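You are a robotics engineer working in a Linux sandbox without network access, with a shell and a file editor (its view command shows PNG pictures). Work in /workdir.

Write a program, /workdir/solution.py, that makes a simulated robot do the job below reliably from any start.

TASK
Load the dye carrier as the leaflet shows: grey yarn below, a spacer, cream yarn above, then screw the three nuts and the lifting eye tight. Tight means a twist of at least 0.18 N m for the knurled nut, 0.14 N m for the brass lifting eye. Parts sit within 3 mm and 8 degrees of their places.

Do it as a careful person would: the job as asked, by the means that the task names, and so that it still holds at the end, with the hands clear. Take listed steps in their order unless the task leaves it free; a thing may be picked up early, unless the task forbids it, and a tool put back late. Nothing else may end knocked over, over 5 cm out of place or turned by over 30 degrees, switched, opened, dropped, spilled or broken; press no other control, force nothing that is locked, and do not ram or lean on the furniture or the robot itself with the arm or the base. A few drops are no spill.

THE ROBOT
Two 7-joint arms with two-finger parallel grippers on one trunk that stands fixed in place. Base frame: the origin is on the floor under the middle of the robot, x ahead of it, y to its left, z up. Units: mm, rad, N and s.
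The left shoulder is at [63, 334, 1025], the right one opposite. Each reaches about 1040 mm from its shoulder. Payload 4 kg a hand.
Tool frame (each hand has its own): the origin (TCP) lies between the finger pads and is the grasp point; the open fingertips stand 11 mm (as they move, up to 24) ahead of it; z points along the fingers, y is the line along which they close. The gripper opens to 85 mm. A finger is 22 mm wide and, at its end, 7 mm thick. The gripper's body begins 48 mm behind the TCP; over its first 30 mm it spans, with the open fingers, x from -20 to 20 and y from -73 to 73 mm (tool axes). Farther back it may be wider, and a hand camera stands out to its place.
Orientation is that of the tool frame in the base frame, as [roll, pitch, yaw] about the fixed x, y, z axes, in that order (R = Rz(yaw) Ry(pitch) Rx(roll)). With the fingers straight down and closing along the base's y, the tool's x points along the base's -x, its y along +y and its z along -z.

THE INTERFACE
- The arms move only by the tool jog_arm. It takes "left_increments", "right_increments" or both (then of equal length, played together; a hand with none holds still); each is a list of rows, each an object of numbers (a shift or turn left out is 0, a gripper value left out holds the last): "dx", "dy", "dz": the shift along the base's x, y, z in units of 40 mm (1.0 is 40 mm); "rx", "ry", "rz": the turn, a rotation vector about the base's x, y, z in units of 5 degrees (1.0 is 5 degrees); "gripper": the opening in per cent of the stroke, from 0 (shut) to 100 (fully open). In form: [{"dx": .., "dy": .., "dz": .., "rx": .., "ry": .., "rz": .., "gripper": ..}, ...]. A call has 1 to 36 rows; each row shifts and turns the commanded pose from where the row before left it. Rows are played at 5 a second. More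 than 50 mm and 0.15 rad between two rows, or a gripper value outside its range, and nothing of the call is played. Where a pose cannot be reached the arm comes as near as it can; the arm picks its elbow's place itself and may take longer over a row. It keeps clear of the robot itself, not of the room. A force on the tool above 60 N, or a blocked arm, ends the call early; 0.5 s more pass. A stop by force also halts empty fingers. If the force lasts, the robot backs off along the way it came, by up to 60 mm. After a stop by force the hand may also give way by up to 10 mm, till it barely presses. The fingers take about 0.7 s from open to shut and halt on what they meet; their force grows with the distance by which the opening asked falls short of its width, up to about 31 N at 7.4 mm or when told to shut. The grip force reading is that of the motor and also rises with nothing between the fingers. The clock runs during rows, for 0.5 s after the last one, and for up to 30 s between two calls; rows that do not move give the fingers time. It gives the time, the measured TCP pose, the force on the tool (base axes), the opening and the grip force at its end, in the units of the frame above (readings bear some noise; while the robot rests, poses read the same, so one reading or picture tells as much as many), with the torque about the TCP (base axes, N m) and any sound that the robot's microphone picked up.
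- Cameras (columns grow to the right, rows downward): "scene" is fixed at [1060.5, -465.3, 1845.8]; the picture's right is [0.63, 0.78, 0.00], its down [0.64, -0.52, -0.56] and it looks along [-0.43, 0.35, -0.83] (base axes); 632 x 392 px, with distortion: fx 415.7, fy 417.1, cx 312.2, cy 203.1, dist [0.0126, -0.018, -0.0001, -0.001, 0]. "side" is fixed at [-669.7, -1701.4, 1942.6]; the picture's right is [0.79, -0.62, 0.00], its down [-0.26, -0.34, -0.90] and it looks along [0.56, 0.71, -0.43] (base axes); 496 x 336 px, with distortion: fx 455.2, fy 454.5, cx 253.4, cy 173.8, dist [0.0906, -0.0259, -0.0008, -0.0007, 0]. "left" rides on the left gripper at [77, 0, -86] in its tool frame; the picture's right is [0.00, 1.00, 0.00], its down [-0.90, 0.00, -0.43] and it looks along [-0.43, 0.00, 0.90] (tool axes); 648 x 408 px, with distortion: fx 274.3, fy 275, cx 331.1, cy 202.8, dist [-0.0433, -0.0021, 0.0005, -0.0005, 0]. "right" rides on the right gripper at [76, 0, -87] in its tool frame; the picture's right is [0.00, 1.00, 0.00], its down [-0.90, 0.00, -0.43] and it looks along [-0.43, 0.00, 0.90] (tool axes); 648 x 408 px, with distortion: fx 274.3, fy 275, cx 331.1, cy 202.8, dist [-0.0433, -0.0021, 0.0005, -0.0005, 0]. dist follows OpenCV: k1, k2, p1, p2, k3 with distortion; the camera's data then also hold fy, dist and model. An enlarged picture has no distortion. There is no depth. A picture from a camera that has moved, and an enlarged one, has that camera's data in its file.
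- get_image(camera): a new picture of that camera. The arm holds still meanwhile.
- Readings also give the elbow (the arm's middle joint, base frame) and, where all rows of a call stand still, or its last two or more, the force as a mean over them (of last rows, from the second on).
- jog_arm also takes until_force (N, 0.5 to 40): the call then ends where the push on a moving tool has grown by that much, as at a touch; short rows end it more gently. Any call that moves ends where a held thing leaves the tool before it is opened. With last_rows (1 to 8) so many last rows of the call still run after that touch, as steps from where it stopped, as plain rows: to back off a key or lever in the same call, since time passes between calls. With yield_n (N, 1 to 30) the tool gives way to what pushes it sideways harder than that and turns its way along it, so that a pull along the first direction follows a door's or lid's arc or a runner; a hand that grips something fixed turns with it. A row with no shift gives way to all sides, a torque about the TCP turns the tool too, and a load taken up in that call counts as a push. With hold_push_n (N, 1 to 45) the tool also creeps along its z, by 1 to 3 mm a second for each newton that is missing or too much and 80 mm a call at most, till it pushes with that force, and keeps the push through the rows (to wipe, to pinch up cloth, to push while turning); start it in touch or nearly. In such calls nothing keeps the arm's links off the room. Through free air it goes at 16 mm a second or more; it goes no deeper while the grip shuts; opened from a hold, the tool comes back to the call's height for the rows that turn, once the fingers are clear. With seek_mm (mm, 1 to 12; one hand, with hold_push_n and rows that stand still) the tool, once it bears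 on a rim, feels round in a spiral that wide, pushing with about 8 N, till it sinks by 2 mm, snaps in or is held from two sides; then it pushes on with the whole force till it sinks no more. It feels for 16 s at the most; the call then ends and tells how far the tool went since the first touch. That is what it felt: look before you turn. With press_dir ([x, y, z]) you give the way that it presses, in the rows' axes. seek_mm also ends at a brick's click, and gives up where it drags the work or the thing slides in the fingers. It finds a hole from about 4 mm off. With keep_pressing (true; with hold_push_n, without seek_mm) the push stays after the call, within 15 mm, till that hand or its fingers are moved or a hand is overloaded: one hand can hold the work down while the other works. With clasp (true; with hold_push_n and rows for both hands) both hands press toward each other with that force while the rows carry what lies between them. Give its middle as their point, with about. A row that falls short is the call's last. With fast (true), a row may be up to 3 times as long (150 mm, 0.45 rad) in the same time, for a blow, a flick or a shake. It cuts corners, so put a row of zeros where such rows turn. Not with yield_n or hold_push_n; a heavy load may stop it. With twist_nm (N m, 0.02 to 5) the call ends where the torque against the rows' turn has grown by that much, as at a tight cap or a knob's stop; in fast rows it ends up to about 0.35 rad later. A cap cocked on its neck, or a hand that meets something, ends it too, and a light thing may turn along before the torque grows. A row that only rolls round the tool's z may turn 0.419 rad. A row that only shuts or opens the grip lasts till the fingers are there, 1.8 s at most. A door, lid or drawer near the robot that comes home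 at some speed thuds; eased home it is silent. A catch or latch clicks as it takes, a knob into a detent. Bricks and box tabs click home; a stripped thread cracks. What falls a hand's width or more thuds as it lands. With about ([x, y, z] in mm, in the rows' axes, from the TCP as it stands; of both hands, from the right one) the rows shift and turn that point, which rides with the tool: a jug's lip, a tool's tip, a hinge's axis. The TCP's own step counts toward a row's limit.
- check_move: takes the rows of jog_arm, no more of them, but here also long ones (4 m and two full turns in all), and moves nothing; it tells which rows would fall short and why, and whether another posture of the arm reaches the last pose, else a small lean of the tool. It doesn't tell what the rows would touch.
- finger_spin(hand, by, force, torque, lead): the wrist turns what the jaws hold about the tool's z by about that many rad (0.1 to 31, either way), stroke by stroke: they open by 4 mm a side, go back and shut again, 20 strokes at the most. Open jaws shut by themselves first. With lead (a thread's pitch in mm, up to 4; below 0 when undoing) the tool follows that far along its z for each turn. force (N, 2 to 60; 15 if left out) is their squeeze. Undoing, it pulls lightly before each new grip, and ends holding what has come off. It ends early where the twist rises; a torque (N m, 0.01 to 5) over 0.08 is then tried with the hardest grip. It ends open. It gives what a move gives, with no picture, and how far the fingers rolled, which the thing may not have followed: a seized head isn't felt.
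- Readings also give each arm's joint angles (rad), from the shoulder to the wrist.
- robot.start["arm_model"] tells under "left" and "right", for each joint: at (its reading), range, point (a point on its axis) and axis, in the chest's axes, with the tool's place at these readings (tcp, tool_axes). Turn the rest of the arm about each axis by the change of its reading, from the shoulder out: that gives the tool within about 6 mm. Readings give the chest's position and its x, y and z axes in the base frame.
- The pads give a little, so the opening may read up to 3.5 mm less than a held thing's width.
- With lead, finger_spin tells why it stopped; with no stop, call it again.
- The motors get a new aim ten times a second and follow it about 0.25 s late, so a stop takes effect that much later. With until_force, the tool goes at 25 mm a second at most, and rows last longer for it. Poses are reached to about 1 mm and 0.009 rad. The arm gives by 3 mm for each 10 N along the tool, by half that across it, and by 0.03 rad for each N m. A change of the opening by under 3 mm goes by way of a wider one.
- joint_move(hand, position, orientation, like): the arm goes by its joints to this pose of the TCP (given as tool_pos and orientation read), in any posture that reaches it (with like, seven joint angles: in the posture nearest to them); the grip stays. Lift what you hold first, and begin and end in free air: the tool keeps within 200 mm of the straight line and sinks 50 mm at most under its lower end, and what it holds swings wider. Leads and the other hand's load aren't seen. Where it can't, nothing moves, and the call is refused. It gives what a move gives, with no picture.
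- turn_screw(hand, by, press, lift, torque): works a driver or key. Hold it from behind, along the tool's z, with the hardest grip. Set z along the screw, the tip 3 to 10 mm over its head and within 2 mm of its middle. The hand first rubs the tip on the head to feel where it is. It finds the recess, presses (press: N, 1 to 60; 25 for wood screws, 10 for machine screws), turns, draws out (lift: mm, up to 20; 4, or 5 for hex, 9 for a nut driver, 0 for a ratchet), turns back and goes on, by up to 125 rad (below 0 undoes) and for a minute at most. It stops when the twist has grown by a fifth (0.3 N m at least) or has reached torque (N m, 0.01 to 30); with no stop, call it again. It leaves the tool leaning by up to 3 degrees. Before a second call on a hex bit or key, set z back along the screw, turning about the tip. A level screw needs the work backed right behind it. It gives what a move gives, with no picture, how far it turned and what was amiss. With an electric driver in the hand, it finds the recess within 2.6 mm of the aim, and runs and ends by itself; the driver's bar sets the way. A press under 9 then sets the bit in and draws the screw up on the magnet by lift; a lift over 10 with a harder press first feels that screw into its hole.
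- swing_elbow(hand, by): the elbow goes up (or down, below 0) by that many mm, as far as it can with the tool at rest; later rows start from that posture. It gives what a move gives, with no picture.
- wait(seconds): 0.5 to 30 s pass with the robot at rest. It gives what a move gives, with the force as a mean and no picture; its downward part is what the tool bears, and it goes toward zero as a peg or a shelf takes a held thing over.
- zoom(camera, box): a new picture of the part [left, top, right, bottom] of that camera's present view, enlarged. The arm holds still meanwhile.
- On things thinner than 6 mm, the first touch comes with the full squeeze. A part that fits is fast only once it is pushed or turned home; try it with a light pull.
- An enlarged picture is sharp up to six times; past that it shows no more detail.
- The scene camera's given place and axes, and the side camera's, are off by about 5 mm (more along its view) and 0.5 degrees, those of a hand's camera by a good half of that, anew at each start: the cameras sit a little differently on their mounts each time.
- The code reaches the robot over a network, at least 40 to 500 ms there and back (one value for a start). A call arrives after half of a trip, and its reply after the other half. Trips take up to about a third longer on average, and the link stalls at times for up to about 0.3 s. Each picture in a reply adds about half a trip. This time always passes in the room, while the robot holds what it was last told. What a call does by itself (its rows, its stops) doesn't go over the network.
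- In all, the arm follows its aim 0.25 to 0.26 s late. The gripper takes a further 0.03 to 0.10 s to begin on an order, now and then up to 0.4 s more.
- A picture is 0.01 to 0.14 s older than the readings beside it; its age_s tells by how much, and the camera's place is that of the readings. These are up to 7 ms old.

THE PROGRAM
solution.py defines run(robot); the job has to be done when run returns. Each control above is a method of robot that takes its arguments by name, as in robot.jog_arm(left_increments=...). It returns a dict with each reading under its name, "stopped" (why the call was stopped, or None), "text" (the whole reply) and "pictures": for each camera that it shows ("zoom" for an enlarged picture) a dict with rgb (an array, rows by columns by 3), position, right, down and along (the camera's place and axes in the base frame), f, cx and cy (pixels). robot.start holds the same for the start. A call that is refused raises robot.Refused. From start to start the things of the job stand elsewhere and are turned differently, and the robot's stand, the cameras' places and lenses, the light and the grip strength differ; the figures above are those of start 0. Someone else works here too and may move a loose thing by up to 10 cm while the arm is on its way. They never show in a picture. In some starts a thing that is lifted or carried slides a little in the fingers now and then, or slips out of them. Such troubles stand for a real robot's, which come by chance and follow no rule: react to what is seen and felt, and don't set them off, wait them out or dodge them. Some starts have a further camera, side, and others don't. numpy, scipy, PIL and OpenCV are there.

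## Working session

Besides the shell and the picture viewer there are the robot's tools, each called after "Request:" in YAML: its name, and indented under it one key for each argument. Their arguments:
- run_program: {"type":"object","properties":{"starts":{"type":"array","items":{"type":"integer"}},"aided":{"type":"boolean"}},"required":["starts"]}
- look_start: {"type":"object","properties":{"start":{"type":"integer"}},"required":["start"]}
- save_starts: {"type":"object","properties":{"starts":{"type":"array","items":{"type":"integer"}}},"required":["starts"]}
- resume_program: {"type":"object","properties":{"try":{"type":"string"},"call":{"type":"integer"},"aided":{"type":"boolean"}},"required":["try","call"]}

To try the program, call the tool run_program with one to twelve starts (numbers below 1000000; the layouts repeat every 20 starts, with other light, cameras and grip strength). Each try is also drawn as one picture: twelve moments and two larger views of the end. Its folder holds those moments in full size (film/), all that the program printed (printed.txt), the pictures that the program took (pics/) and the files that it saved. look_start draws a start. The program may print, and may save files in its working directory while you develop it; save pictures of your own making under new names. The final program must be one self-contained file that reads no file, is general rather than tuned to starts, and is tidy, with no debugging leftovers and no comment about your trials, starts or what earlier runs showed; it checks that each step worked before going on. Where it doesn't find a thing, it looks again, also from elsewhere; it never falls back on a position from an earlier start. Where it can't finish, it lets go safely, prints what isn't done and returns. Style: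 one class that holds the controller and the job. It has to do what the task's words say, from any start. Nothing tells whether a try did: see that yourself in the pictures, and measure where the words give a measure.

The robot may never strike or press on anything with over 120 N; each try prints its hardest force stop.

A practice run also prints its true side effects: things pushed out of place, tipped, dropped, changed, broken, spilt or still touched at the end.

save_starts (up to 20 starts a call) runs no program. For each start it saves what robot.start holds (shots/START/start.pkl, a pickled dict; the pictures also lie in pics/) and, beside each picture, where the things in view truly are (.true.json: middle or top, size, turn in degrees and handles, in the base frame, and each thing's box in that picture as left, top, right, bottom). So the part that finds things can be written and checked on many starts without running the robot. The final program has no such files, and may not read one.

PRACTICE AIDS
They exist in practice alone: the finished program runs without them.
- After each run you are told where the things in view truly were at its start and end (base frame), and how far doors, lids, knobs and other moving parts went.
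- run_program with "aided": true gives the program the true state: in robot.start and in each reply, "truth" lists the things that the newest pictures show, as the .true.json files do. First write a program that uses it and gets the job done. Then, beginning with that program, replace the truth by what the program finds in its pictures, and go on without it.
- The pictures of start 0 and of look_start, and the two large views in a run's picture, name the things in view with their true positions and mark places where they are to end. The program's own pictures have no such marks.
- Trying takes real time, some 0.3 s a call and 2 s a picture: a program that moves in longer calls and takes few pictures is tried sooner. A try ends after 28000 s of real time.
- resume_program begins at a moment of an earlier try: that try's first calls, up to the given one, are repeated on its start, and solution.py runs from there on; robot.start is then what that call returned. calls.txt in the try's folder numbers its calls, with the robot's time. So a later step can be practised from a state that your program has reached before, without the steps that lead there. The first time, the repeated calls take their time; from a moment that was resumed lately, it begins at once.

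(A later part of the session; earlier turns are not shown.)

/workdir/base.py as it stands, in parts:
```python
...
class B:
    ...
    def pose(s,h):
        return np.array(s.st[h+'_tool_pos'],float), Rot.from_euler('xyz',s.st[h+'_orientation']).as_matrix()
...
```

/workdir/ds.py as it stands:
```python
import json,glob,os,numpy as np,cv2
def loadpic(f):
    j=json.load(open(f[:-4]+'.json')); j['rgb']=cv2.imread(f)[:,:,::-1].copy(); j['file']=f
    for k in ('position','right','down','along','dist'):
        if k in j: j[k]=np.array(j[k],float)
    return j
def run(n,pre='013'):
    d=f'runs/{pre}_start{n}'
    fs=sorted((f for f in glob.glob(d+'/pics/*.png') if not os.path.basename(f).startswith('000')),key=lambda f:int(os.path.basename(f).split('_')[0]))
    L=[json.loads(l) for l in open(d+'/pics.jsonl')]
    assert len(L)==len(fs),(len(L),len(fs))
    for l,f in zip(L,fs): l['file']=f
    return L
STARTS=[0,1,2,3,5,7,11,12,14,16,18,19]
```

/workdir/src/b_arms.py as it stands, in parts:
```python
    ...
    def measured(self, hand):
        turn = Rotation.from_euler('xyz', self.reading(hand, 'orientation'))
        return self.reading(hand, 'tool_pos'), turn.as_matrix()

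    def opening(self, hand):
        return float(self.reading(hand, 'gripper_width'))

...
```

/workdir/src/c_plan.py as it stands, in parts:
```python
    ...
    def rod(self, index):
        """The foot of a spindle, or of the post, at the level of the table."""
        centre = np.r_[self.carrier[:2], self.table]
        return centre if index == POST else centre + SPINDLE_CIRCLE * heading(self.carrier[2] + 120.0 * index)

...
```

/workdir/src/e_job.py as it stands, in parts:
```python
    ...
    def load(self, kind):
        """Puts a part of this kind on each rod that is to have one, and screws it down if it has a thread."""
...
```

```bash
cd /workdir; show(){ echo "== $1"; awk -v a=$2 -v b=$3 '$2>=a && $2<=b {printf "%s:%s:%s  ", $1,$2,substr($4,1,5)}' runs/013_start$1/calls.txt; echo; }; show 2 507 535; show 11 352 380;  show 12 739 770; show 12 788 820; show 16 725 760; show 19 186 226; grep -n "move eye" -A8 runs/013_start5/log.txt | head -14 | cut -c1-160; show 5 1005 1055; show 0 100 135
```

```text
== 2
281:507.4:jog_a  282:507.5:zoom  283:507.6:zoom  284:510.4:jog_a  285:514.1:jog_a  286:514.1:zoom  287:515.4:jog_a  288:516.1:jog_a  289:518.8:jog_a  290:520.1:jog_a  291:521.1:jog_a  292:523.9:jog_a  293:527.2:jog_a  294:528.4:jog_a  295:529.1:jog_a  296:530.5:jog_a  297:530.6:get_i  298:532.4:jog_a  299:532.5:get_i  300:534.5:jog_a  301:534.6:get_i  
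== 11
217:352.6:jog_a  218:352.8:zoom  219:353.0:zoom  220:356.7:jog_a  221:360.8:jog_a  222:361.0:zoom  223:362.3:jog_a  224:363.3:jog_a  225:366.0:jog_a  226:367.6:jog_a  227:369.1:jog_a  228:370.2:jog_a  229:373.1:jog_a  230:374.4:jog_a  231:375.2:jog_a  232:376.7:jog_a  233:376.9:get_i  234:378.6:jog_a  235:378.7:get_i  
== 12
351:739.5:jog_a  352:739.8:zoom  353:740.1:zoom  354:742.2:jog_a  355:746.5:jog_a  356:746.7:zoom  357:748.1:jog_a  358:749.0:jog_a  359:751.8:jog_a  360:753.3:jog_a  361:754.4:jog_a  362:755.5:jog_a  363:758.7:jog_a  364:760.8:jog_a  365:761.8:jog_a  366:763.3:jog_a  367:763.5:get_i  368:765.9:jog_a  369:766.1:get_i  370:769.1:jog_a  371:769.3:get_i  
== 12
383:788.0:jog_a  384:788.3:get_i  385:790.6:jog_a  386:793.2:jog_a  387:793.4:zoom  388:794.8:jog_a  389:795.8:jog_a  390:798.6:jog_a  391:800.1:jog_a  392:801.2:jog_a  393:803.9:jog_a  394:806.6:jog_a  395:808.5:jog_a  396:809.5:jog_a  397:811.0:jog_a  398:811.2:get_i  399:813.6:jog_a  400:813.8:get_i  401:816.8:jog_a  402:817.0:get_i  403:818.6:jog_a  404:818.9:get_i  
== 16
339:725.8:jog_a  340:726.1:zoom  341:726.8:zoom  342:732.0:jog_a  343:733.4:jog_a  344:737.6:jog_a  345:737.9:zoom  346:740.2:jog_a  347:741.2:jog_a  348:744.0:jog_a  349:745.6:jog_a  350:747.4:jog_a  351:748.7:jog_a  352:750.3:jog_a  353:753.8:jog_a  354:755.4:jog_a  355:755.7:get_i  356:757.5:jog_a  357:757.8:get_i  
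== 19
97:186.1:jog_a  98:186.3:zoom  99:186.7:zoom  100:194.2:jog_a  101:195.5:jog_a  102:201.1:jog_a  103:201.3:zoom  104:202.7:jog_a  105:204.5:jog_a  106:207.2:jog_a  107:208.9:jog_a  108:210.7:jog_a  109:212.0:jog_a  110:213.5:jog_a  111:218.9:jog_a  112:220.4:jog_a  113:220.6:get_i  114:222.3:jog_a  115:222.5:get_i  116:224.8:jog_a  117:225.0:get_i  
227:1025.8 move eye ('right', 3, array([469., -44., 880.,  55.,   8.,   0.]), array([470., -43., 850.]))
228-1072.4 TIPPED {'name': 'brass lifting eye', 'centre': [507.0, -54.0, 860.0], 'size': [34.0, 26.0, 50.0], 'yaw': 75.0, 'tilt': 105, 'foot_top_z': [841.0, 879
229-1072.4 survey 0
230:1072.4 move eye None
231-1098.4 TIPPED {'name': 'brass lifting eye', 'centre': [507.0, -54.0, 860.0], 'size': [34.0, 26.0, 50.0], 'yaw': 75.0, 'tilt': 105, 'foot_top_z': [841.0, 879
232-1098.4 survey 0
233:1098.4 move eye None
234-1123.8 TIPPED {'name': 'brass lifting eye', 'centre': [507.0, -54.0, 860.0], 'size': [34.0, 26.0, 50.0], 'yaw': 75.0, 'tilt': 105, 'foot_top_z': [841.0, 879
235-1123.8 survey 0
236:1123.8 move eye None
237-1149.2 TIPPED {'name': 'brass lifting eye', 'centre': [507.0, -54.0, 860.0], 'size': [34.0, 26.0, 50.0], 'yaw': 75.0, 'tilt': 105, 'foot_top_z': [841.0, 879
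238-1149.2 survey 0
239:1149.2 move eye None
240-1178.0 TIPPED {'name': 'brass lifting eye', 'centre': [507.0, -54.0, 860.0], 'size': [34.0, 26.0, 50.0], 'yaw': 75.0, 'tilt': 105, 'foot_top_z': [841.0, 879
== 5
456:1006.7:jog_a  457:1007.8:wait  458:1009.0:wait  459:1010.2:wait  460:1011.4:wait  461:1012.5:wait  462:1013.7:wait  463:1016.4:jog_a  464:1018.5:jog_a  465:1020.6:jog_a  466:1022.0:jog_a  467:1023.3:jog_a  468:1024.2:jog_a  469:1025.8:jog_a  470:1026.0:zoom  471:1026.3:zoom  472:1028.5:jog_a  473:1033.0:jog_a  474:1033.1:zoom  475:1035.3:jog_a  476:1036.1:jog_a  477:1038.8:jog_a  478:1040.3:jog_a  479:1041.4:jog_a  480:1042.5:jog_a  481:1045.5:jog_a  482:1046.8:jog_a  483:1047.7:jog_a  484:1049.1:jog_a  485:1049.3:get_i  486:1052.0:jog_a  487:1052.2:get_i  
== 0
55:102.1:jog_a  56:103.3:jog_a  57:104.5:jog_a  58:105.7:jog_a  59:105.8:zoom  60:106.0:zoom  61:113.3:jog_a  62:114.5:jog_a  63:119.4:jog_a  64:119.5:zoom  65:121.6:jog_a  66:122.4:jog_a  67:125.1:jog_a  68:126.5:jog_a  69:127.5:jog_a  70:131.4:jog_a  71:131.5:zoom  72:131.7:zoom  73:132.6:jog_a  
```

```bash
cd /workdir; cat > /tmp/col.py <<'E'
import sys; sys.path.insert(0,'/workdir')
import ds,numpy as np,cv2
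import matplotlib; matplotlib.use('Agg'); import matplotlib.pyplot as plt
E
python3 -c "import matplotlib" ; cat > /tmp/col.py <<'E'
import sys; sys.path.insert(0,'/workdir')
import ds,numpy as np,cv2
def proj(j,P):
    A=np.array([j['right'],j['down'],j['along']]).T; q=(P-j['position'])@A; x=q[...,:2]/q[...,2:]
    if 'dist' in j: r2=(x*x).sum(-1,keepdims=True); x=x*(1+j['dist'][0]*r2+j['dist'][1]*r2*r2)
    return x*j['f']+[j['cx'],j['cy']]
def feat(rgb):
    l=np.log(rgb.astype(np.float32)+6); return np.stack([l.mean(-1),l[...,0]-l[...,2],l[...,1]-(l[...,0]+l[...,2])/2],-1)
def samp(j,P):
    uv=proj(j,P).round().astype(int); ok=(uv[:,0]>=0)&(uv[:,0]<648)&(uv[:,1]>=0)&(uv[:,1]<408); return feat(j['rgb'][uv[ok,1],uv[ok,0]]),uv[ok]
def ring(c,r0,r1,n=400):
    a=np.random.rand(n)*6.283; r=np.random.uniform(r0,r1,n); return c+np.c_[r*np.cos(a),r*np.sin(a),0*a]
out={}
for n in ds.STARTS:
    L=ds.run(n); wood={}
    for h in('left','right'):
        W=[]
        for l in L[:8]:
            if l['hand']==h:
                j=ds.loadpic(l['file']); g=np.stack(np.meshgrid(np.arange(480,780,5.),np.arange(-500,300,5.),[850.]),-1).reshape(-1,3)
                f,uv=samp(j,g); W.append(f[uv[:,1]<230])
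        wood[h]=np.median(np.vstack(W),0)
    print(n,{h:w.round(2).tolist() for h,w in wood.items()})
    for l in L:
        if l['tag']=='sight':
            j=ds.loadpic(l['file']); k=l['kind']; c=np.array(l['foot']); w=wood[l['hand']]
            z,r0,r1={'grey':(48,14,21),'cream':(48,14,21),'spacer':(12,11,15),'nut':(18,8,11),'eye':(18,0,9)}[k]
            out.setdefault(k,[]).append(samp(j,ring(c+[0,0,z],r0,r1))[0]-w)
            f,uv=samp(j,ring(c,32,45)); out.setdefault('wood',[]).append(f[uv[:,1]<150]-w)
        if l['tag']=='calib':
            j=ds.loadpic(l['file']); t=[t for t in l['truth'] if t['name']=='dye carrier'][0]
            out.setdefault('plate',[]).append(samp(j,ring(np.array([*t['centre'][:2],874]),60,75))[0]-wood[l['hand']])
np.set_printoptions(suppress=True,linewidth=200)
for k,v in out.items():
    a=np.vstack(v); m=np.array([np.median(x,0) for x in v if len(x)>10])
    print(k,'pix',np.percentile(a,[2,16,50,84,98],axis=0).T.round(2).tolist()); print('    med',np.percentile(m,[0,5,50,95,100],axis=0).T.round(2).tolist())
E
python3 /tmp/col.py
```

```text
0 {'left': [4.409999847412109, 0.4399999976158142, 0.03999999910593033], 'right': [4.579999923706055, 0.38999998569488525, 0.05000000074505806]}
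1 {'left': [4.789999961853027, 0.3400000035762787, 0.009999999776482582], 'right': [4.75, 0.38999998569488525, 0.019999999552965164]}
2 {'left': [4.420000076293945, 0.5600000023841858, 0.03999999910593033], 'right': [4.539999961853027, 0.5099999904632568, 0.05000000074505806]}
3 {'left': [4.53000020980835, 0.44999998807907104, 0.05000000074505806], 'right': [4.619999885559082, 0.4699999988079071, 0.03999999910593033]}
5 {'left': [4.440000057220459, 0.4399999976158142, 0.05000000074505806], 'right': [4.46999979019165, 0.49000000953674316, 0.03999999910593033]}
7 {'left': [4.5, 0.4699999988079071, 0.019999999552965164], 'right': [4.5, 0.46000000834465027, 0.029999999329447746]}
11 {'left': [4.489999771118164, 0.4099999964237213, 0.05000000074505806], 'right': [4.599999904632568, 0.38999998569488525, 0.03999999910593033]}
12 {'left': [4.489999771118164, 0.4399999976158142, 0.03999999910593033], 'right': [4.599999904632568, 0.3700000047683716, 0.05000000074505806]}
14 {'left': [4.53000020980835, 0.46000000834465027, 0.029999999329447746], 'right': [4.639999866485596, 0.4000000059604645, 0.05000000074505806]}
16 {'left': [4.550000190734863, 0.38999998569488525, 0.03999999910593033], 'right': [4.53000020980835, 0.5199999809265137, 0.03999999910593033]}
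18 {'left': [4.309999942779541, 0.49000000953674316, 0.05000000074505806], 'right': [4.53000020980835, 0.550000011920929, 0.05000000074505806]}
19 {'left': [4.590000152587891, 0.49000000953674316, 0.029999999329447746], 'right': [4.53000020980835, 0.5, 0.03999999910593033]}
plate pix [[-0.09, 0.22, 0.45, 0.8, 1.03], [-0.48, -0.43, -0.39, -0.35, -0.26], [-0.05, -0.04, -0.03, -0.02, -0.01]]
    med [[0.11, 0.21, 0.44, 0.75, 0.79], [-0.46, -0.43, -0.39, -0.34, -0.31], [-0.04, -0.04, -0.03, -0.02, -0.02]]
grey pix [[-0.82, -0.49, -0.16, 0.12, 0.43], [-0.39, -0.37, -0.34, -0.31, -0.23], [-0.05, -0.04, -0.03, -0.02, -0.0]]
    med [[-0.3, -0.28, -0.16, 0.04, 0.11], [-0.38, -0.36, -0.35, -0.31, -0.3], [-0.03, -0.03, -0.03, -0.02, -0.02]]
wood pix [[-0.48, -0.23, -0.06, 0.08, 0.22], [-0.1, -0.03, 0.02, 0.06, 0.1], [-0.03, -0.01, 0.0, 0.01, 0.02]]
    med [[-0.42, -0.3, -0.05, 0.13, 0.2], [-0.08, -0.04, 0.02, 0.06, 0.08], [-0.01, -0.01, 0.0, 0.01, 0.02]]
spacer pix [[0.0, 0.06, 0.15, 0.28, 0.35], [0.62, 0.78, 0.84, 0.89, 0.98], [-0.17, -0.15, -0.13, -0.1, -0.07]]
    med [[0.0, 0.03, 0.15, 0.33, 0.35], [0.62, 0.72, 0.84, 0.91, 0.95], [-0.17, -0.16, -0.13, -0.09, -0.08]]
cream pix [[-0.07, 0.22, 0.53, 0.75, 0.91], [-0.31, -0.25, -0.2, -0.14, -0.03], [-0.01, 0.0, 0.01, 0.02, 0.05]]
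    med [[0.34, 0.42, 0.55, 0.63, 0.68], [-0.25, -0.24, -0.2, -0.17, -0.16], [0.0, 0.01, 0.01, 0.02, 0.02]]
nut pix [[-0.0, 0.17, 0.29, 0.48, 0.71], [-0.4, -0.38, -0.35, -0.32, -0.29], [-0.04, -0.03, -0.02, -0.02, -0.01]]
    med [[0.0, 0.08, 0.29, 0.58, 0.68], [-0.39, -0.38, -0.35, -0.31, -0.29], [-0.04, -0.03, -0.03, -0.01, -0.01]]
eye pix [[-0.43, -0.2, 0.1, 0.62, 0.96], [-0.39, 0.2, 0.44, 0.53, 0.59], [0.01, 0.1, 0.16, 0.19, 0.22]]
    med [[-0.08, -0.03, 0.06, 0.31, 0.37], [0.36, 0.38, 0.43, 0.49, 0.52], [0.14, 0.15, 0.16, 0.17, 0.17]]Traceback (most recent call last):
  File "<string>", line 1, in <module>
    import matplotlib
ModuleNotFoundError: No module named 'matplotlib'
```

```bash
cd /workdir; cat > /tmp/f.py <<'E'
import sys; sys.path.insert(0,'/workdir')
import ds,numpy as np,cv2
def feat(rgb):
    l=np.log(rgb.astype(np.float32)+6); return np.stack([l.mean(-1),l[...,0]-l[...,2],l[...,1]-(l[...,0]+l[...,2])/2],-1)
rows=[]
for n,i in((1,2),(18,6),(7,16)):
    L=ds.run(n); j=ds.loadpic(L[i]['file']); f=feat(j['rgb']); w=np.median(feat(ds.loadpic(L[5]['file'])['rgb'])[:200].reshape(-1,3),0); f=f-w
    rows.append(np.hstack([j['rgb'][:300,:,::-1]]+[cv2.cvtColor(np.clip(128+f[:300,:,k]*s,0,255).astype(np.uint8),cv2.COLOR_GRAY2BGR) for k,s in((1,250),(2,700))]))
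cv2.imwrite('/tmp/a.png',np.vstack(rows))
E
python3 /tmp/f.py
```

```text
(no output)
```

View /tmp/a.png

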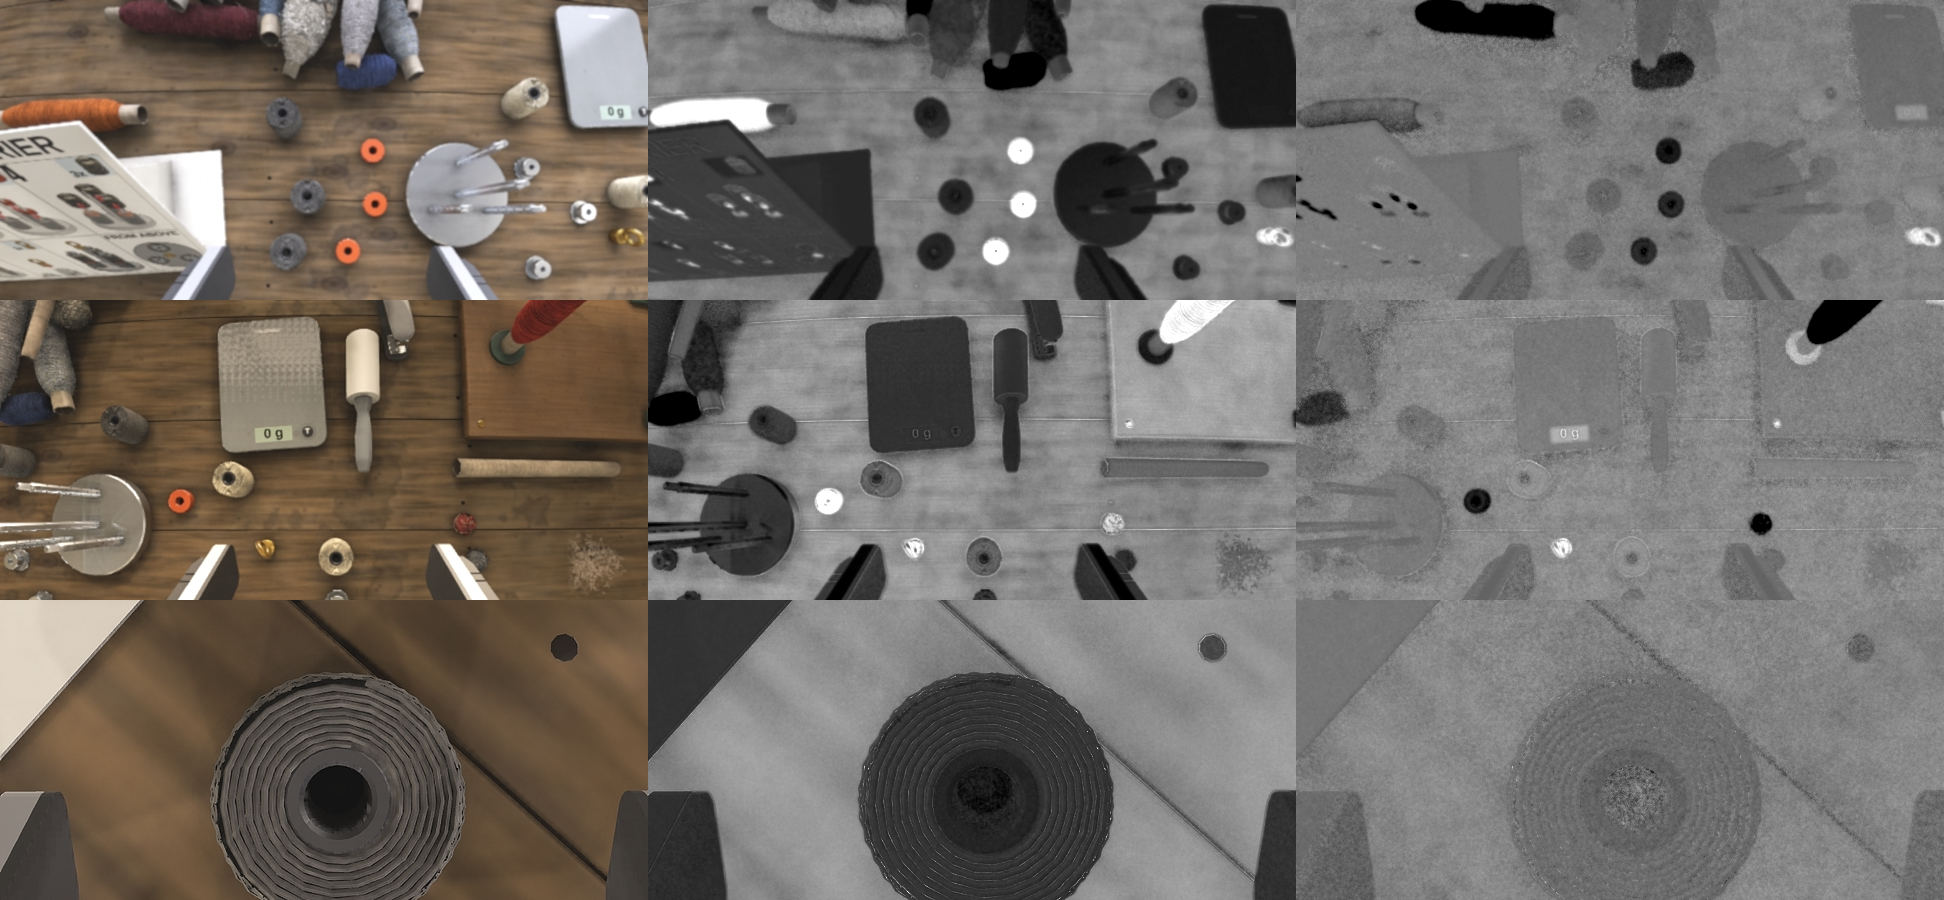

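```bash
cd /workdir; cp -r src src_aided; cat > src/a_head.py <<'E'
"""Loads the dye carrier: grey yarn, spacers, cream yarn, three nuts and the lifting eye.

Lengths are in mm and angles in degrees. A pose is (x, y, z, yaw, tilt, roll) of the TCP: at
zero angles the fingers point down and the hand's camera is on the side away from the robot;
tilt leans the fingers toward the camera's side, about the line along which they close.
Things are found by fitting their outlines to the edges in the hand cameras' pictures.
"""
import itertools
from types import SimpleNamespace as Record

import cv2
import numpy as np
from scipy.spatial.transform import Rotation

HANDS = {'left': 1, 'right': -1}
UP = np.array([0.0, 0.0, 1.0])
UPPER_ARM, FOREARM, WRIST_TO_TCP, REACH = 420.8, 314.4, 309.5, 722.0
POSTURE = [0.0, 0.15, 0.0, 1.3, 0.0, 1.5, 0.0]
GIVE = np.array([0.15, 0.15, 0.3])  # mm per N along the tool's axes

# Heights on the carrier count from the table top.
PLATE_RADIUS, PLATE_TOP = 82.0, 24.0
SPINDLE_CIRCLE, SPINDLE_TIP, POST_TIP = 50.0, 145.0, 178.0
POST = 3  # the spindles are rods 0 to 2
PITCH = 1.25
HOVER = 66.0  # how far over its grip the hand waits, and how far it lifts a part straight up

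# width: between the pads; grip: height of the fingertips over the part's foot; seat: height of
# the foot when the part is home; rest: the same where it only sits on the start of its thread.
KINDS = {
    'grey': Record(name='grey yarn', radius=25.5, height=48, width=51, grip=32, seat=24, rest=24),
    'spacer': Record(name='spacer', radius=19, height=12, width=38, grip=2.5, seat=72, rest=72),
    'cream': Record(name='cream yarn', radius=25.5, height=48, width=51, grip=32, seat=84, rest=84),
    'nut': Record(name='nut', radius=19, height=18, width=29, grip=6, seat=132, rest=139.4),
    'eye': Record(name='lifting eye', radius=17, height=50, width=26, grip=5, seat=166.5, rest=174),
}
TWIST = {'nut': 0.30, 'eye': 0.26}  # N m, with a margin over what counts as tight

# Round things as drums (radius, bottom, top) on one axis; a negative radius is a bore.
DRUMS = {
    'grey': [(25.5, 0, 48), (-6.8, 0, 48)],
    'cream': [(25.5, 0, 48), (-10, 0, 48)],
    'spacer': [(19, 0, 12), (-6.8, 0, 12)],
    'nut': [(19, 0, 3), (15, 10, 18), (-4.7, 10, 18)],
    'eye': [(13, 0, 18)],
    'plate': [(PLATE_RADIUS, 12, PLATE_TOP)],
    'spindle': [(6, PLATE_TOP, 130), (4, 130, SPINDLE_TIP)],
    'post': [(7, PLATE_TOP, 166), (5, 166, POST_TIP)],
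    'easel': [],
}
RING_HEIGHT, RING_RADIUS, RING_TUBE = 33.0, 13.0, 4.0
EASEL = Record(half_width=210.0, half_depth=96.0, lean=153.0, height=265.0)

# Middle and spread of brightness, warmth and greenness, counted from those of the table's wood.
STEEL = (0.4, -0.37, -0.03), (0.9, 0.17, 0.09)
COLOURS = {
    'grey': ((-0.25, -0.34, -0.03), (0.55, 0.15, 0.09)),
    'cream': ((0.55, -0.18, 0.01), (0.5, 0.13, 0.08)),
    'spacer': ((0.1, 0.8, -0.13), (0.9, 0.4, 0.12)),
    'eye': ((0.2, 0.42, 0.17), (1.1, 0.4, 0.11)),
    'easel': ((0.55, -0.3, -0.02), (0.7, 0.17, 0.08)),
    'nut': STEEL, 'plate': STEEL, 'spindle': STEEL, 'post': STEEL,
}
CONTRAST = np.float32([1, 3, 4])


def axes(pose):
    """The tool's axes, as columns, for one pose or many."""
    angles = np.asarray(pose, float)[..., 3:] * [1, -1, 1]
    return Rotation.from_euler('ZYZ', angles, degrees=True).as_matrix() * [1, -1, -1]


def rotation(vector):
    return Rotation.from_rotvec(vector, degrees=True).as_matrix()


def heading(angle):
    """Level unit vectors that point in the given directions."""
    angle = np.radians(angle)
    return np.stack([np.cos(angle), np.sin(angle), np.zeros_like(angle)], -1)


def bearing(vector):
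    return np.degrees(np.arctan2(vector[..., 1], vector[..., 0]))


def wrap(angle, period=360):
    return (angle + period / 2) % period - period / 2


def unit(vector):
    return vector / np.maximum(np.linalg.norm(vector, axis=-1, keepdims=True), 1e-9)


def grid(xs, ys, zs=(0.0,)):
    return np.stack(np.meshgrid(xs, ys, zs, indexing='ij'), -1).reshape(-1, 3)


def fingertip(opening):
    """How far the fingertips stand ahead of the TCP."""
    return np.sqrt(57.5 ** 2 - (opening / 2 - 5.7) ** 2) - 33


def raised(pose, by):
    return pose + np.array([0, 0, by, 0, 0, 0])


def between(start, end, step=40.0, turn=8.0):
    """Evenly spaced poses after start, up to and including end."""
    change = end - start
    count = max(np.linalg.norm(change[:3]) / step, np.hypot(change[4], abs(change[3]) + abs(change[5])) / turn)
    return np.linspace(start, end, int(np.ceil(count - 1e-6)) + 1 if count > 1 else 2)[1:]


def thing(kind, foot, yaw=0.0, lean=0.0):
    """A thing at a place; its axis, the frame's z, leans toward the direction yaw."""
    return Record(kind=kind, foot=np.array(foot, float), frame=rotation(UP * yaw) @ rotation([0, lean, 0]))


def moved(body, shift, turn=(0, 0, 0)):
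    """The things of a body, turned about the foot of the first and shifted."""
    turn, pivot = rotation(turn), body[0].foot
    return [Record(kind=item.kind, foot=pivot + shift + turn @ (item.foot - pivot), frame=turn @ item.frame) for item in body]


def ring_line():
    """Points on the middle line of the eye's ring, and the line's direction there."""
    cosine, sine, zero = heading(np.arange(0, 360, 9.0)).T
    return np.c_[cosine, zero, sine] * RING_RADIUS + UP * RING_HEIGHT, np.c_[-sine, zero, cosine]


def outline(item, camera):
    """Points on the lines that a thing shows to a camera, and their outward normals across the view."""
    camera, lines = (camera - item.foot) @ item.frame, []
    for radius, bottom, top in DRUMS[item.kind]:
        radial = heading(np.linspace(0, 360, int(14 + 1.4 * abs(radius)), endpoint=False))
        for level, side in (bottom, -1), (top, 1):
            lines.append((abs(radius) * radial + UP * level, np.cross(UP, radial), radius * radial + max(radius, 0) * side * UP))
        if 0 < radius < np.hypot(*camera[:2]):
            half = np.degrees(np.arccos(radius / np.hypot(*camera[:2])))
            levels = np.arange(bottom + 1.5, top, 2 + (top - bottom) / 20)[:, None]
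            lines += [(radius * side + UP * levels, UP, side) for side in heading(bearing(camera) + np.array([half, -half]))]
    if item.kind == 'eye':
        middles, along = ring_line()
        across = unit(np.cross(middles - camera, along))
        lines += [(middles + side * RING_TUBE * across, along, side * across) for side in (1, -1)]
    if item.kind == 'easel':
        front, width = -EASEL.half_depth, np.array([0, EASEL.half_width, 0])
        foot, top, back = np.array([[front, 0, 0], [front + EASEL.lean, 0, EASEL.height], [-front, 0, 0]])
        lines += [(np.linspace(end - width, end + width, 24), width, out) for end, out in ((foot, foot - top), (top, top - foot))]
        lines += [(np.linspace(foot, end, 16) + side, end - foot, side) for end in (top, back) for side in (width, -width)]
    points, along, outward = (np.vstack([np.broadcast_to(line[k], line[0].shape) for line in lines]) for k in range(3))
    normals = unit(np.cross(points - camera, along))
    normals *= np.sign((normals * outward).sum(1, keepdims=True))
    return points @ item.frame.T + item.foot, normals @ item.frame.T


def hidden(points, camera, item):
    """Which of the points a round thing hides from the camera."""
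    points = (points - item.foot) @ item.frame
    rays = (camera - item.foot) @ item.frame - points + 1e-6
    result = np.zeros(len(points), bool)
    for radius, bottom, top in DRUMS[item.kind]:
        first, last = np.sort(np.clip(([bottom + 0.2, top - 0.2] - points[:, 2:]) / rays[:, 2:], 0, 1)).T
        share = np.clip(-(points * rays)[:, :2].sum(1) / (rays[:, :2] ** 2).sum(1), first, last)
        result |= (last > first) & (np.linalg.norm((points + share[:, None] * rays)[:, :2], axis=1) < radius - 0.2)
    if item.kind == 'eye':
        offsets, rays = ring_line()[0] - points[:, None], unit(rays)[:, None]
        offsets -= np.maximum((offsets * rays).sum(2, keepdims=True), 0) * rays
        result |= np.linalg.norm(offsets, axis=2).min(1) < RING_TUBE - 0.2
    return result


def likeness(colours, middle, spread):
    """From 0 to 1, how well colours match a wanted one."""
    return 1 / (1 + (((colours - middle) / spread) ** 2).sum(-1) ** 3)


def saturated(strength):
    return strength ** 2 / (strength ** 2 + 0.09)


class CarrierLoader:
    """Drives both arms, finds the parts with the hand cameras and loads the carrier."""

    def __init__(self, robot):
        self.robot = robot
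        self.state = robot.start
        self.random = np.random.default_rng(0)
        chest = np.array(robot.start['chest position'])
        self.shoulder = {hand: chest + [*robot.start['arm_model'][hand]['point'][0][:2], 0] for hand in HANDS}
        self.aim = {hand: self.measured(hand) for hand in HANDS}
        self.pose = {}
        self.held = {hand: None for hand in HANDS}
        self.mount = {hand: np.zeros(6) for hand in HANDS}
        self.wood = {}
        self.table = 850.0
        self.carrier = None
        self.easel = np.zeros((0, 4))
        self.clutter = np.zeros((0, 4))
        self.parts = []
        self.loaded = [[], [], [], []]
        self.tight = set()

E
cat > src/d_fit.py <<'E'
    # ---------------------------------------------------------------- pictures

    def view_of(self, hand, picture):
        """A picture as brightness, warmth and greenness, with its camera and where the fingers cover it."""
        red, green, blue = np.moveaxis(np.log(picture['rgb'].astype(np.float32) + 6), 2, 0)
        view = Record(hand=hand, image=np.dstack([(red + green + blue) / 3, red - blue, green - (red + blue) / 2]),
                      place=np.array(picture['position'], float), f=picture['f'], middle=[picture['cx'], picture['cy']],
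                      frame=np.array([picture[name] for name in ('right', 'down', 'along')], float).T,
                      bend=picture.get('dist', [0, 0])[:2], free=np.ones(red.shape, np.uint8))
        (place, frame), half, tip = self.measured(hand), self.opening(hand) / 2, fingertip(self.opening(hand))
        pad = grid((-12, 12), (half + 0.5, half + 10), (tip + 1, tip - 38))
        links = np.vstack([grid((-20, 20), (half + 2, half + 34), (tip - 26, tip - 45)), grid((-20, 20), (4, 75), (-62,))])
        for corners, side in itertools.product((pad, links, grid((-20, 20), (0, 40), (-46, -62))), (1, -1)):
            pixels = self.project(view, place + corners * [1, side, 1] @ frame.T)
            cv2.fillConvexPoly(view.free, cv2.convexHull(pixels.astype(np.int32)), 0)
        return view

    def camera(self, view):
        """The camera's place and axes, corrected for the way it sits on its mount."""
        mount = self.mount[view.hand]
        return view.place + view.frame @ mount[:3], view.frame @ rotation(mount[3:])

    def project(self, view, points):
        place, frame = self.camera(view)
        local = (points - place) @ frame
        flat = local[..., :2] / np.maximum(local[..., 2:], 1)
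        if view.bend[0]:
            square = np.minimum((flat ** 2).sum(-1, keepdims=True), 3)
            flat *= 1 + view.bend[0] * square + view.bend[1] * square ** 2
        return (flat * view.f + view.middle).astype(np.float32)

    def sample(self, view, image, points):
        """The image's values at a two-dimensional array of points."""
        return cv2.remap(image, self.project(view, points), None, cv2.INTER_LINEAR, borderMode=cv2.BORDER_REPLICATE)

    def in_view(self, view, points):
        return cv2.remap(view.free, self.project(view, points), None, cv2.INTER_NEAREST) > 0

    def contour(self, view, body, others=()):
        """What the view should show of a body's outline: points, normals and the colours inside them."""
        camera = self.camera(view)[0]
        lines = [outline(item, camera) for item in body]
        points, normals = (np.vstack(part) for part in zip(*lines))
        colours = np.repeat([COLOURS[item.kind] for item in body], [len(line[0]) for line in lines], axis=0)
        seen = self.in_view(view, points[None])[0]
        for item in [*body, *others]:
            seen &= ~hidden(points, camera, item)
        return points[seen], normals[seen], colours[seen]

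    def edges(self, view, points, normals, colours, band):
        """How strong an edge with the wanted colour on its inner side runs through each point."""
        scale = view.f / np.linalg.norm(points[0].mean(0) - view.place)
        band = max(band, 1.3 / scale)
        image = cv2.GaussianBlur(view.image, (0, 0), 0.5 * band * scale)
        deep, inner, outer = (self.sample(view, image, points + k * band * normals) for k in (-1.7, -1, 1))
        inside = likeness(deep - self.wood[view.hand], colours[:, 0], colours[:, 1])
        return inside * np.linalg.norm((outer - inner) * CONTRAST, axis=-1)

    def search(self, views, bodies, shifts, band, others=()):
        """Of these bodies, each tried at all the shifts, the one that matches the views best."""
        best = -1, None
        for body in bodies:
            total, count = np.zeros(len(shifts)), 5
            for view in views:
                points, normals, colours = self.contour(view, body, others)
                if len(points):
                    total += saturated(self.edges(view, points + shifts[:, None], normals, colours, band)).sum(1)
                    count += len(points)
            if total.max() / count > best[0]:
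                best = total.max() / count, moved(body, shifts[total.argmax()])
        return best[1]

    def fit(self, views, body, freedom, reaches, others=()):
        """Draws a body onto the edges near it. Returns it with the share of its outline that was found.

        Each row of freedom is a likely change: shift and turn of the body, then of the camera's mount.
        """
        freedom = np.pad(freedom, ((0, 0), (0, 12 - freedom.shape[1])))
        total, share = np.zeros(len(freedom)), 0.0
        for reach in reaches:
            steps, matches = np.linspace(-reach, reach, 15), []
            for view in views:
                points, normals, colours = self.contour(view, body, others)
                if len(points) < 8:
                    continue
                strength = self.edges(view, points + steps[:, None, None] * normals, normals, colours, reach / 4)
                peak = 1 + (strength * np.exp(-(steps[:, None] / reach) ** 2))[1:-1].argmax(0)
                before, top, after = (strength[peak + k, np.arange(len(peak))] for k in (-1, 0, 1))
                offset = np.clip((after - before) / np.maximum(4 * top - 2 * before - 2 * after, 1e-6), -1, 1)
                camera, frame = self.camera(view)
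                slopes = np.c_[normals, np.radians(np.cross(points - body[0].foot, normals)),
                               -normals @ frame, -np.radians(np.cross(points - camera, normals)) @ frame]
                matches.append(np.c_[steps[peak] + offset * reach / 7, saturated(top), slopes @ freedom.T])
            if not matches:
                return body, 0.0
            matches = np.vstack(matches)
            gaps, trust, slopes = matches[:, 0], matches[:, 1], matches[:, 2:]
            weights = trust
            for _ in range(4):
                change = np.linalg.solve(slopes.T * weights @ slopes + np.eye(len(total)), slopes.T * weights @ gaps - total)
                weights = trust / (1 + ((gaps - slopes @ change) * 3 / reach) ** 2)
            total, step, share = total + change, change @ freedom, weights.sum() / (len(weights) + 5)
            body = moved(body, step[:3], step[3:6])
            self.mount[views[0].hand] += step[6:]
        return body, share

    def carrier_body(self):
        """The carrier with all that is on it, but for the eye."""
        body = [thing('plate', self.rod(POST), self.carrier[2]), thing('post', self.rod(POST))]
        for index in range(POST):
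            body.append(thing('spindle', self.rod(index)))
            body += [thing(kind, self.rod(index) + UP * KINDS[kind].seat) for kind in self.loaded[index]]
        return body

E
cat > off.py <<'E'
# offline harness on recorded pictures
import sys,pickle,time,numpy as np,cv2,ds
from scipy.spatial.transform import Rotation
np.set_printoptions(suppress=True,linewidth=200,precision=2)
src=''.join(open('src/'+f).read() for f in sys.modules['__main__'].__dict__.get('FILES',('a_head.py','b_arms.py','c_plan.py','d_fit.py')))
exec(compile(src,'sol','exec'),globals())
class Fake:
    Refused=KeyError
    def __init__(s,n): s.start=pickle.load(open(f'shots/{n%20}/start.pkl','rb'))
def make(n): return CarrierLoader(Fake(n))
def setstate(c,l):
    h=l['hand']; c.state=dict(c.state); c.state[h+'_tool_pos']=l['p']; c.state[h+'_orientation']=Rotation.from_matrix(l['R']).as_euler('xyz'); c.state[h+'_gripper_width']=l['opening']; c.pose[h]=np.array(l['pose']); c.loaded=l['loaded']
def getview(c,l):
    setstate(c,l); j=ds.loadpic(l['file']); v=c.view_of(l['hand'],j); v.rgb=j['rgb']; return v
def woodof(views):
    px=np.vstack([v.image[:220:4,::4].reshape(-1,3) for v in views]); w=np.percentile(px[:,1],70)
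    return np.median(px[np.abs(px[:,1]-w)<.12],0)
def draw(c,v,body,others=(),z=1,im=None,col=(0,255,0)):
    if im is None:
        im=v.rgb[:,:,::-1].copy(); im[v.free==0]=im[v.free==0]*.7+np.array([60,0,0]); im=cv2.resize(im,None,fx=z,fy=z,interpolation=cv2.INTER_CUBIC)
    p,n,_=c.contour(v,body,others)
    for a in c.project(v,p): cv2.circle(im,tuple((((a+.5)*z-.5)*16).round().astype(int).tolist()),16,col,-1,cv2.LINE_AA,4)
    return im
def tile(ims,cols,out='/tmp/a.png',sc=1):
    ims=[cv2.resize(i,None,fx=sc,fy=sc,interpolation=cv2.INTER_AREA) for i in ims] if sc!=1 else ims
    H=max(i.shape[0] for i in ims);W=max(i.shape[1] for i in ims); M=np.zeros((-(-len(ims)//cols)*H,cols*W,3),np.uint8)
    for k,i in enumerate(ims): M[k//cols*H:k//cols*H+i.shape[0],k%cols*W:k%cols*W+i.shape[1]]=i
    cv2.imwrite(out,M)
def truecar(l):
    t=[t for t in l['truth'] if t['name']=='dye carrier']
    return np.array([*t[0]['centre'][:2],t[0]['yaw']+90.]) if t else None
KN={'grey':'grey','cream':'cream','orange':'spacer','knurled':'nut','brass':'eye'}
def kindof(t): return KN.get(t['name'].split()[0]) if t['name'].split()[-1] in('package','spacer','nut','eye') else None
E
cat > t_cal.py <<'E'
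from off import *
ims=[]; M={}
for n in ds.STARTS:
    L=ds.run(n); c=make(n)
    for h in HANDS:
        c.wood[h]=woodof([getview(c,l) for l in L[:8] if l['hand']==h])
        ls=[l for l in L if l['tag']=='calib' and l['hand']==h]; V=[getview(c,l) for l in ls]; T=truecar(ls[0]); c.carrier=T+[3,-2,3]; c.table=850
        t=time.time()
        b,s=c.fit(V,c.carrier_body(),np.diag([20,20,20,0,0,10,3,3,3,.4,.4,.4]),(10,8,6,4,3,2,1.5,1.5))
        print(n,h,len(V),b[0].foot-[*T[:2],850],round(wrap(bearing(b[0].frame[:,0])-T[2]),2),round(s,2),c.mount[h],round(time.time()-t,2))
        if n==0 and h=='left': ims+=[draw(c,v,b,z=1.5) for v in V]
tile(ims,2)
E
python3 t_cal.py
```

```text
0 left 4 [-0.2  -1.29 -3.47] -0.18 0.43 [ 2.53  3.76 -5.   -0.27 -0.02  0.12] 0.69
0 right 4 [ 0.23 -0.8  -1.22] -0.18 0.42 [-0.4   2.47  2.51 -0.22  0.21  0.04] 0.47
1 left 4 [-0.41  0.67 -2.31] -0.08 0.39 [ 0.31  0.84  2.45  0.19 -0.1  -0.12] 0.51
1 right 4 [-0.67  0.15 -1.08] -0.05 0.38 [-1.46 -0.17  5.6  -0.04  0.01 -0.22] 0.7
2 left 4 [-0.04  1.44 -2.19] 0.0 0.42 [-1.78  0.49 -1.15 -0.15  0.22 -0.15] 0.48
2 right 4 [-0.35  0.72 -1.01] 0.19 0.42 [-2.26 -2.55 -1.73 -0.12  0.03 -0.17] 0.57
3 left 4 [ 0.49  0.24 -3.15] -0.15 0.42 [-0.61 -0.11 -1.95  0.14 -0.36  0.12] 0.64
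3 right 4 [-0.39  0.01 -1.13] -0.02 0.41 [-3.1   0.57 -0.66  0.12  0.02  0.17] 0.67
5 left 4 [ 1.06  1.04 -3.36] -0.07 0.44 [-1.73 -1.68 -0.25  0.12  0.09  0.07] 0.65
5 right 4 [ 0.43  1.22 -1.68] 0.29 0.43 [ 2.49 -0.28  0.29 -0.37 -0.2   0.07] 0.6
7 left 4 [-0.38 -0.01 -3.04] 0.03 0.44 [-1.95  0.9   2.66 -0.15 -0.02  0.13] 0.64
7 right 4 [-0.69 -0.26 -1.6 ] -0.04 0.42 [ 2.07  0.08  1.71 -0.16 -0.01  0.04] 0.47
11 left 4 [-0.18 -0.61 -1.94] 0.06 0.41 [ 2.63  0.24  4.34 -0.11  0.33 -0.17] 0.63
11 right 4 [ 0.21 -0.64 -1.56] 0.1 0.42 [-0.1  -2.71 -0.08  0.15 -0.02  0.04] 0.65
12 left 4 [-0.93 -0.38 -3.34] -0.06 0.44 [-2.51  0.62  0.55  0.19  0.16 -0.03] 0.62
12 right 4 [-0.44 -0.61 -1.35] 0.12 0.43 [ 3.13  0.79  4.03 -0.13 -0.07  0.08] 0.65
14 left 4 [-1.12 -0.38 -2.28] -0.11 0.43 [ 1.85  0.01 -1.45 -0.12 -0.01  0.27] 0.62
14 right 4 [-0.66 -0.87 -0.8 ] 0.03 0.41 [ 0.51 -0.06 -3.75 -0.06 -0.09 -0.12] 0.58
16 left 4 [-0.02 -1.13 -2.49] 0.05 0.44 [ 1.81 -0.38  1.11 -0.08 -0.11  0.14] 0.43
16 right 4 [ 0.18 -0.69 -0.85] 0.09 0.39 [ 1.65 -0.78  9.57 -0.13 -0.27  0.23] 0.47
18 left 4 [ 0.3  -1.41 -2.79] -0.03 0.45 [ 0.53 -1.21  0.13 -0.17 -0.1   0.03] 0.41
18 right 4 [ 0.69 -0.79 -1.32] 0.03 0.43 [ 0.13  0.97 -0.09 -0.09 -0.18  0.11] 0.57
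19 left 4 [-1.45  0.01 -2.07] -0.26 0.42 [ 0.3   0.17 -0.47  0.01  0.2   0.03] 0.41
19 right 4 [-0.8  -0.64 -1.4 ] -0.19 0.43 [-1.19 -1.17  2.03  0.11  0.04  0.05] 0.41
```

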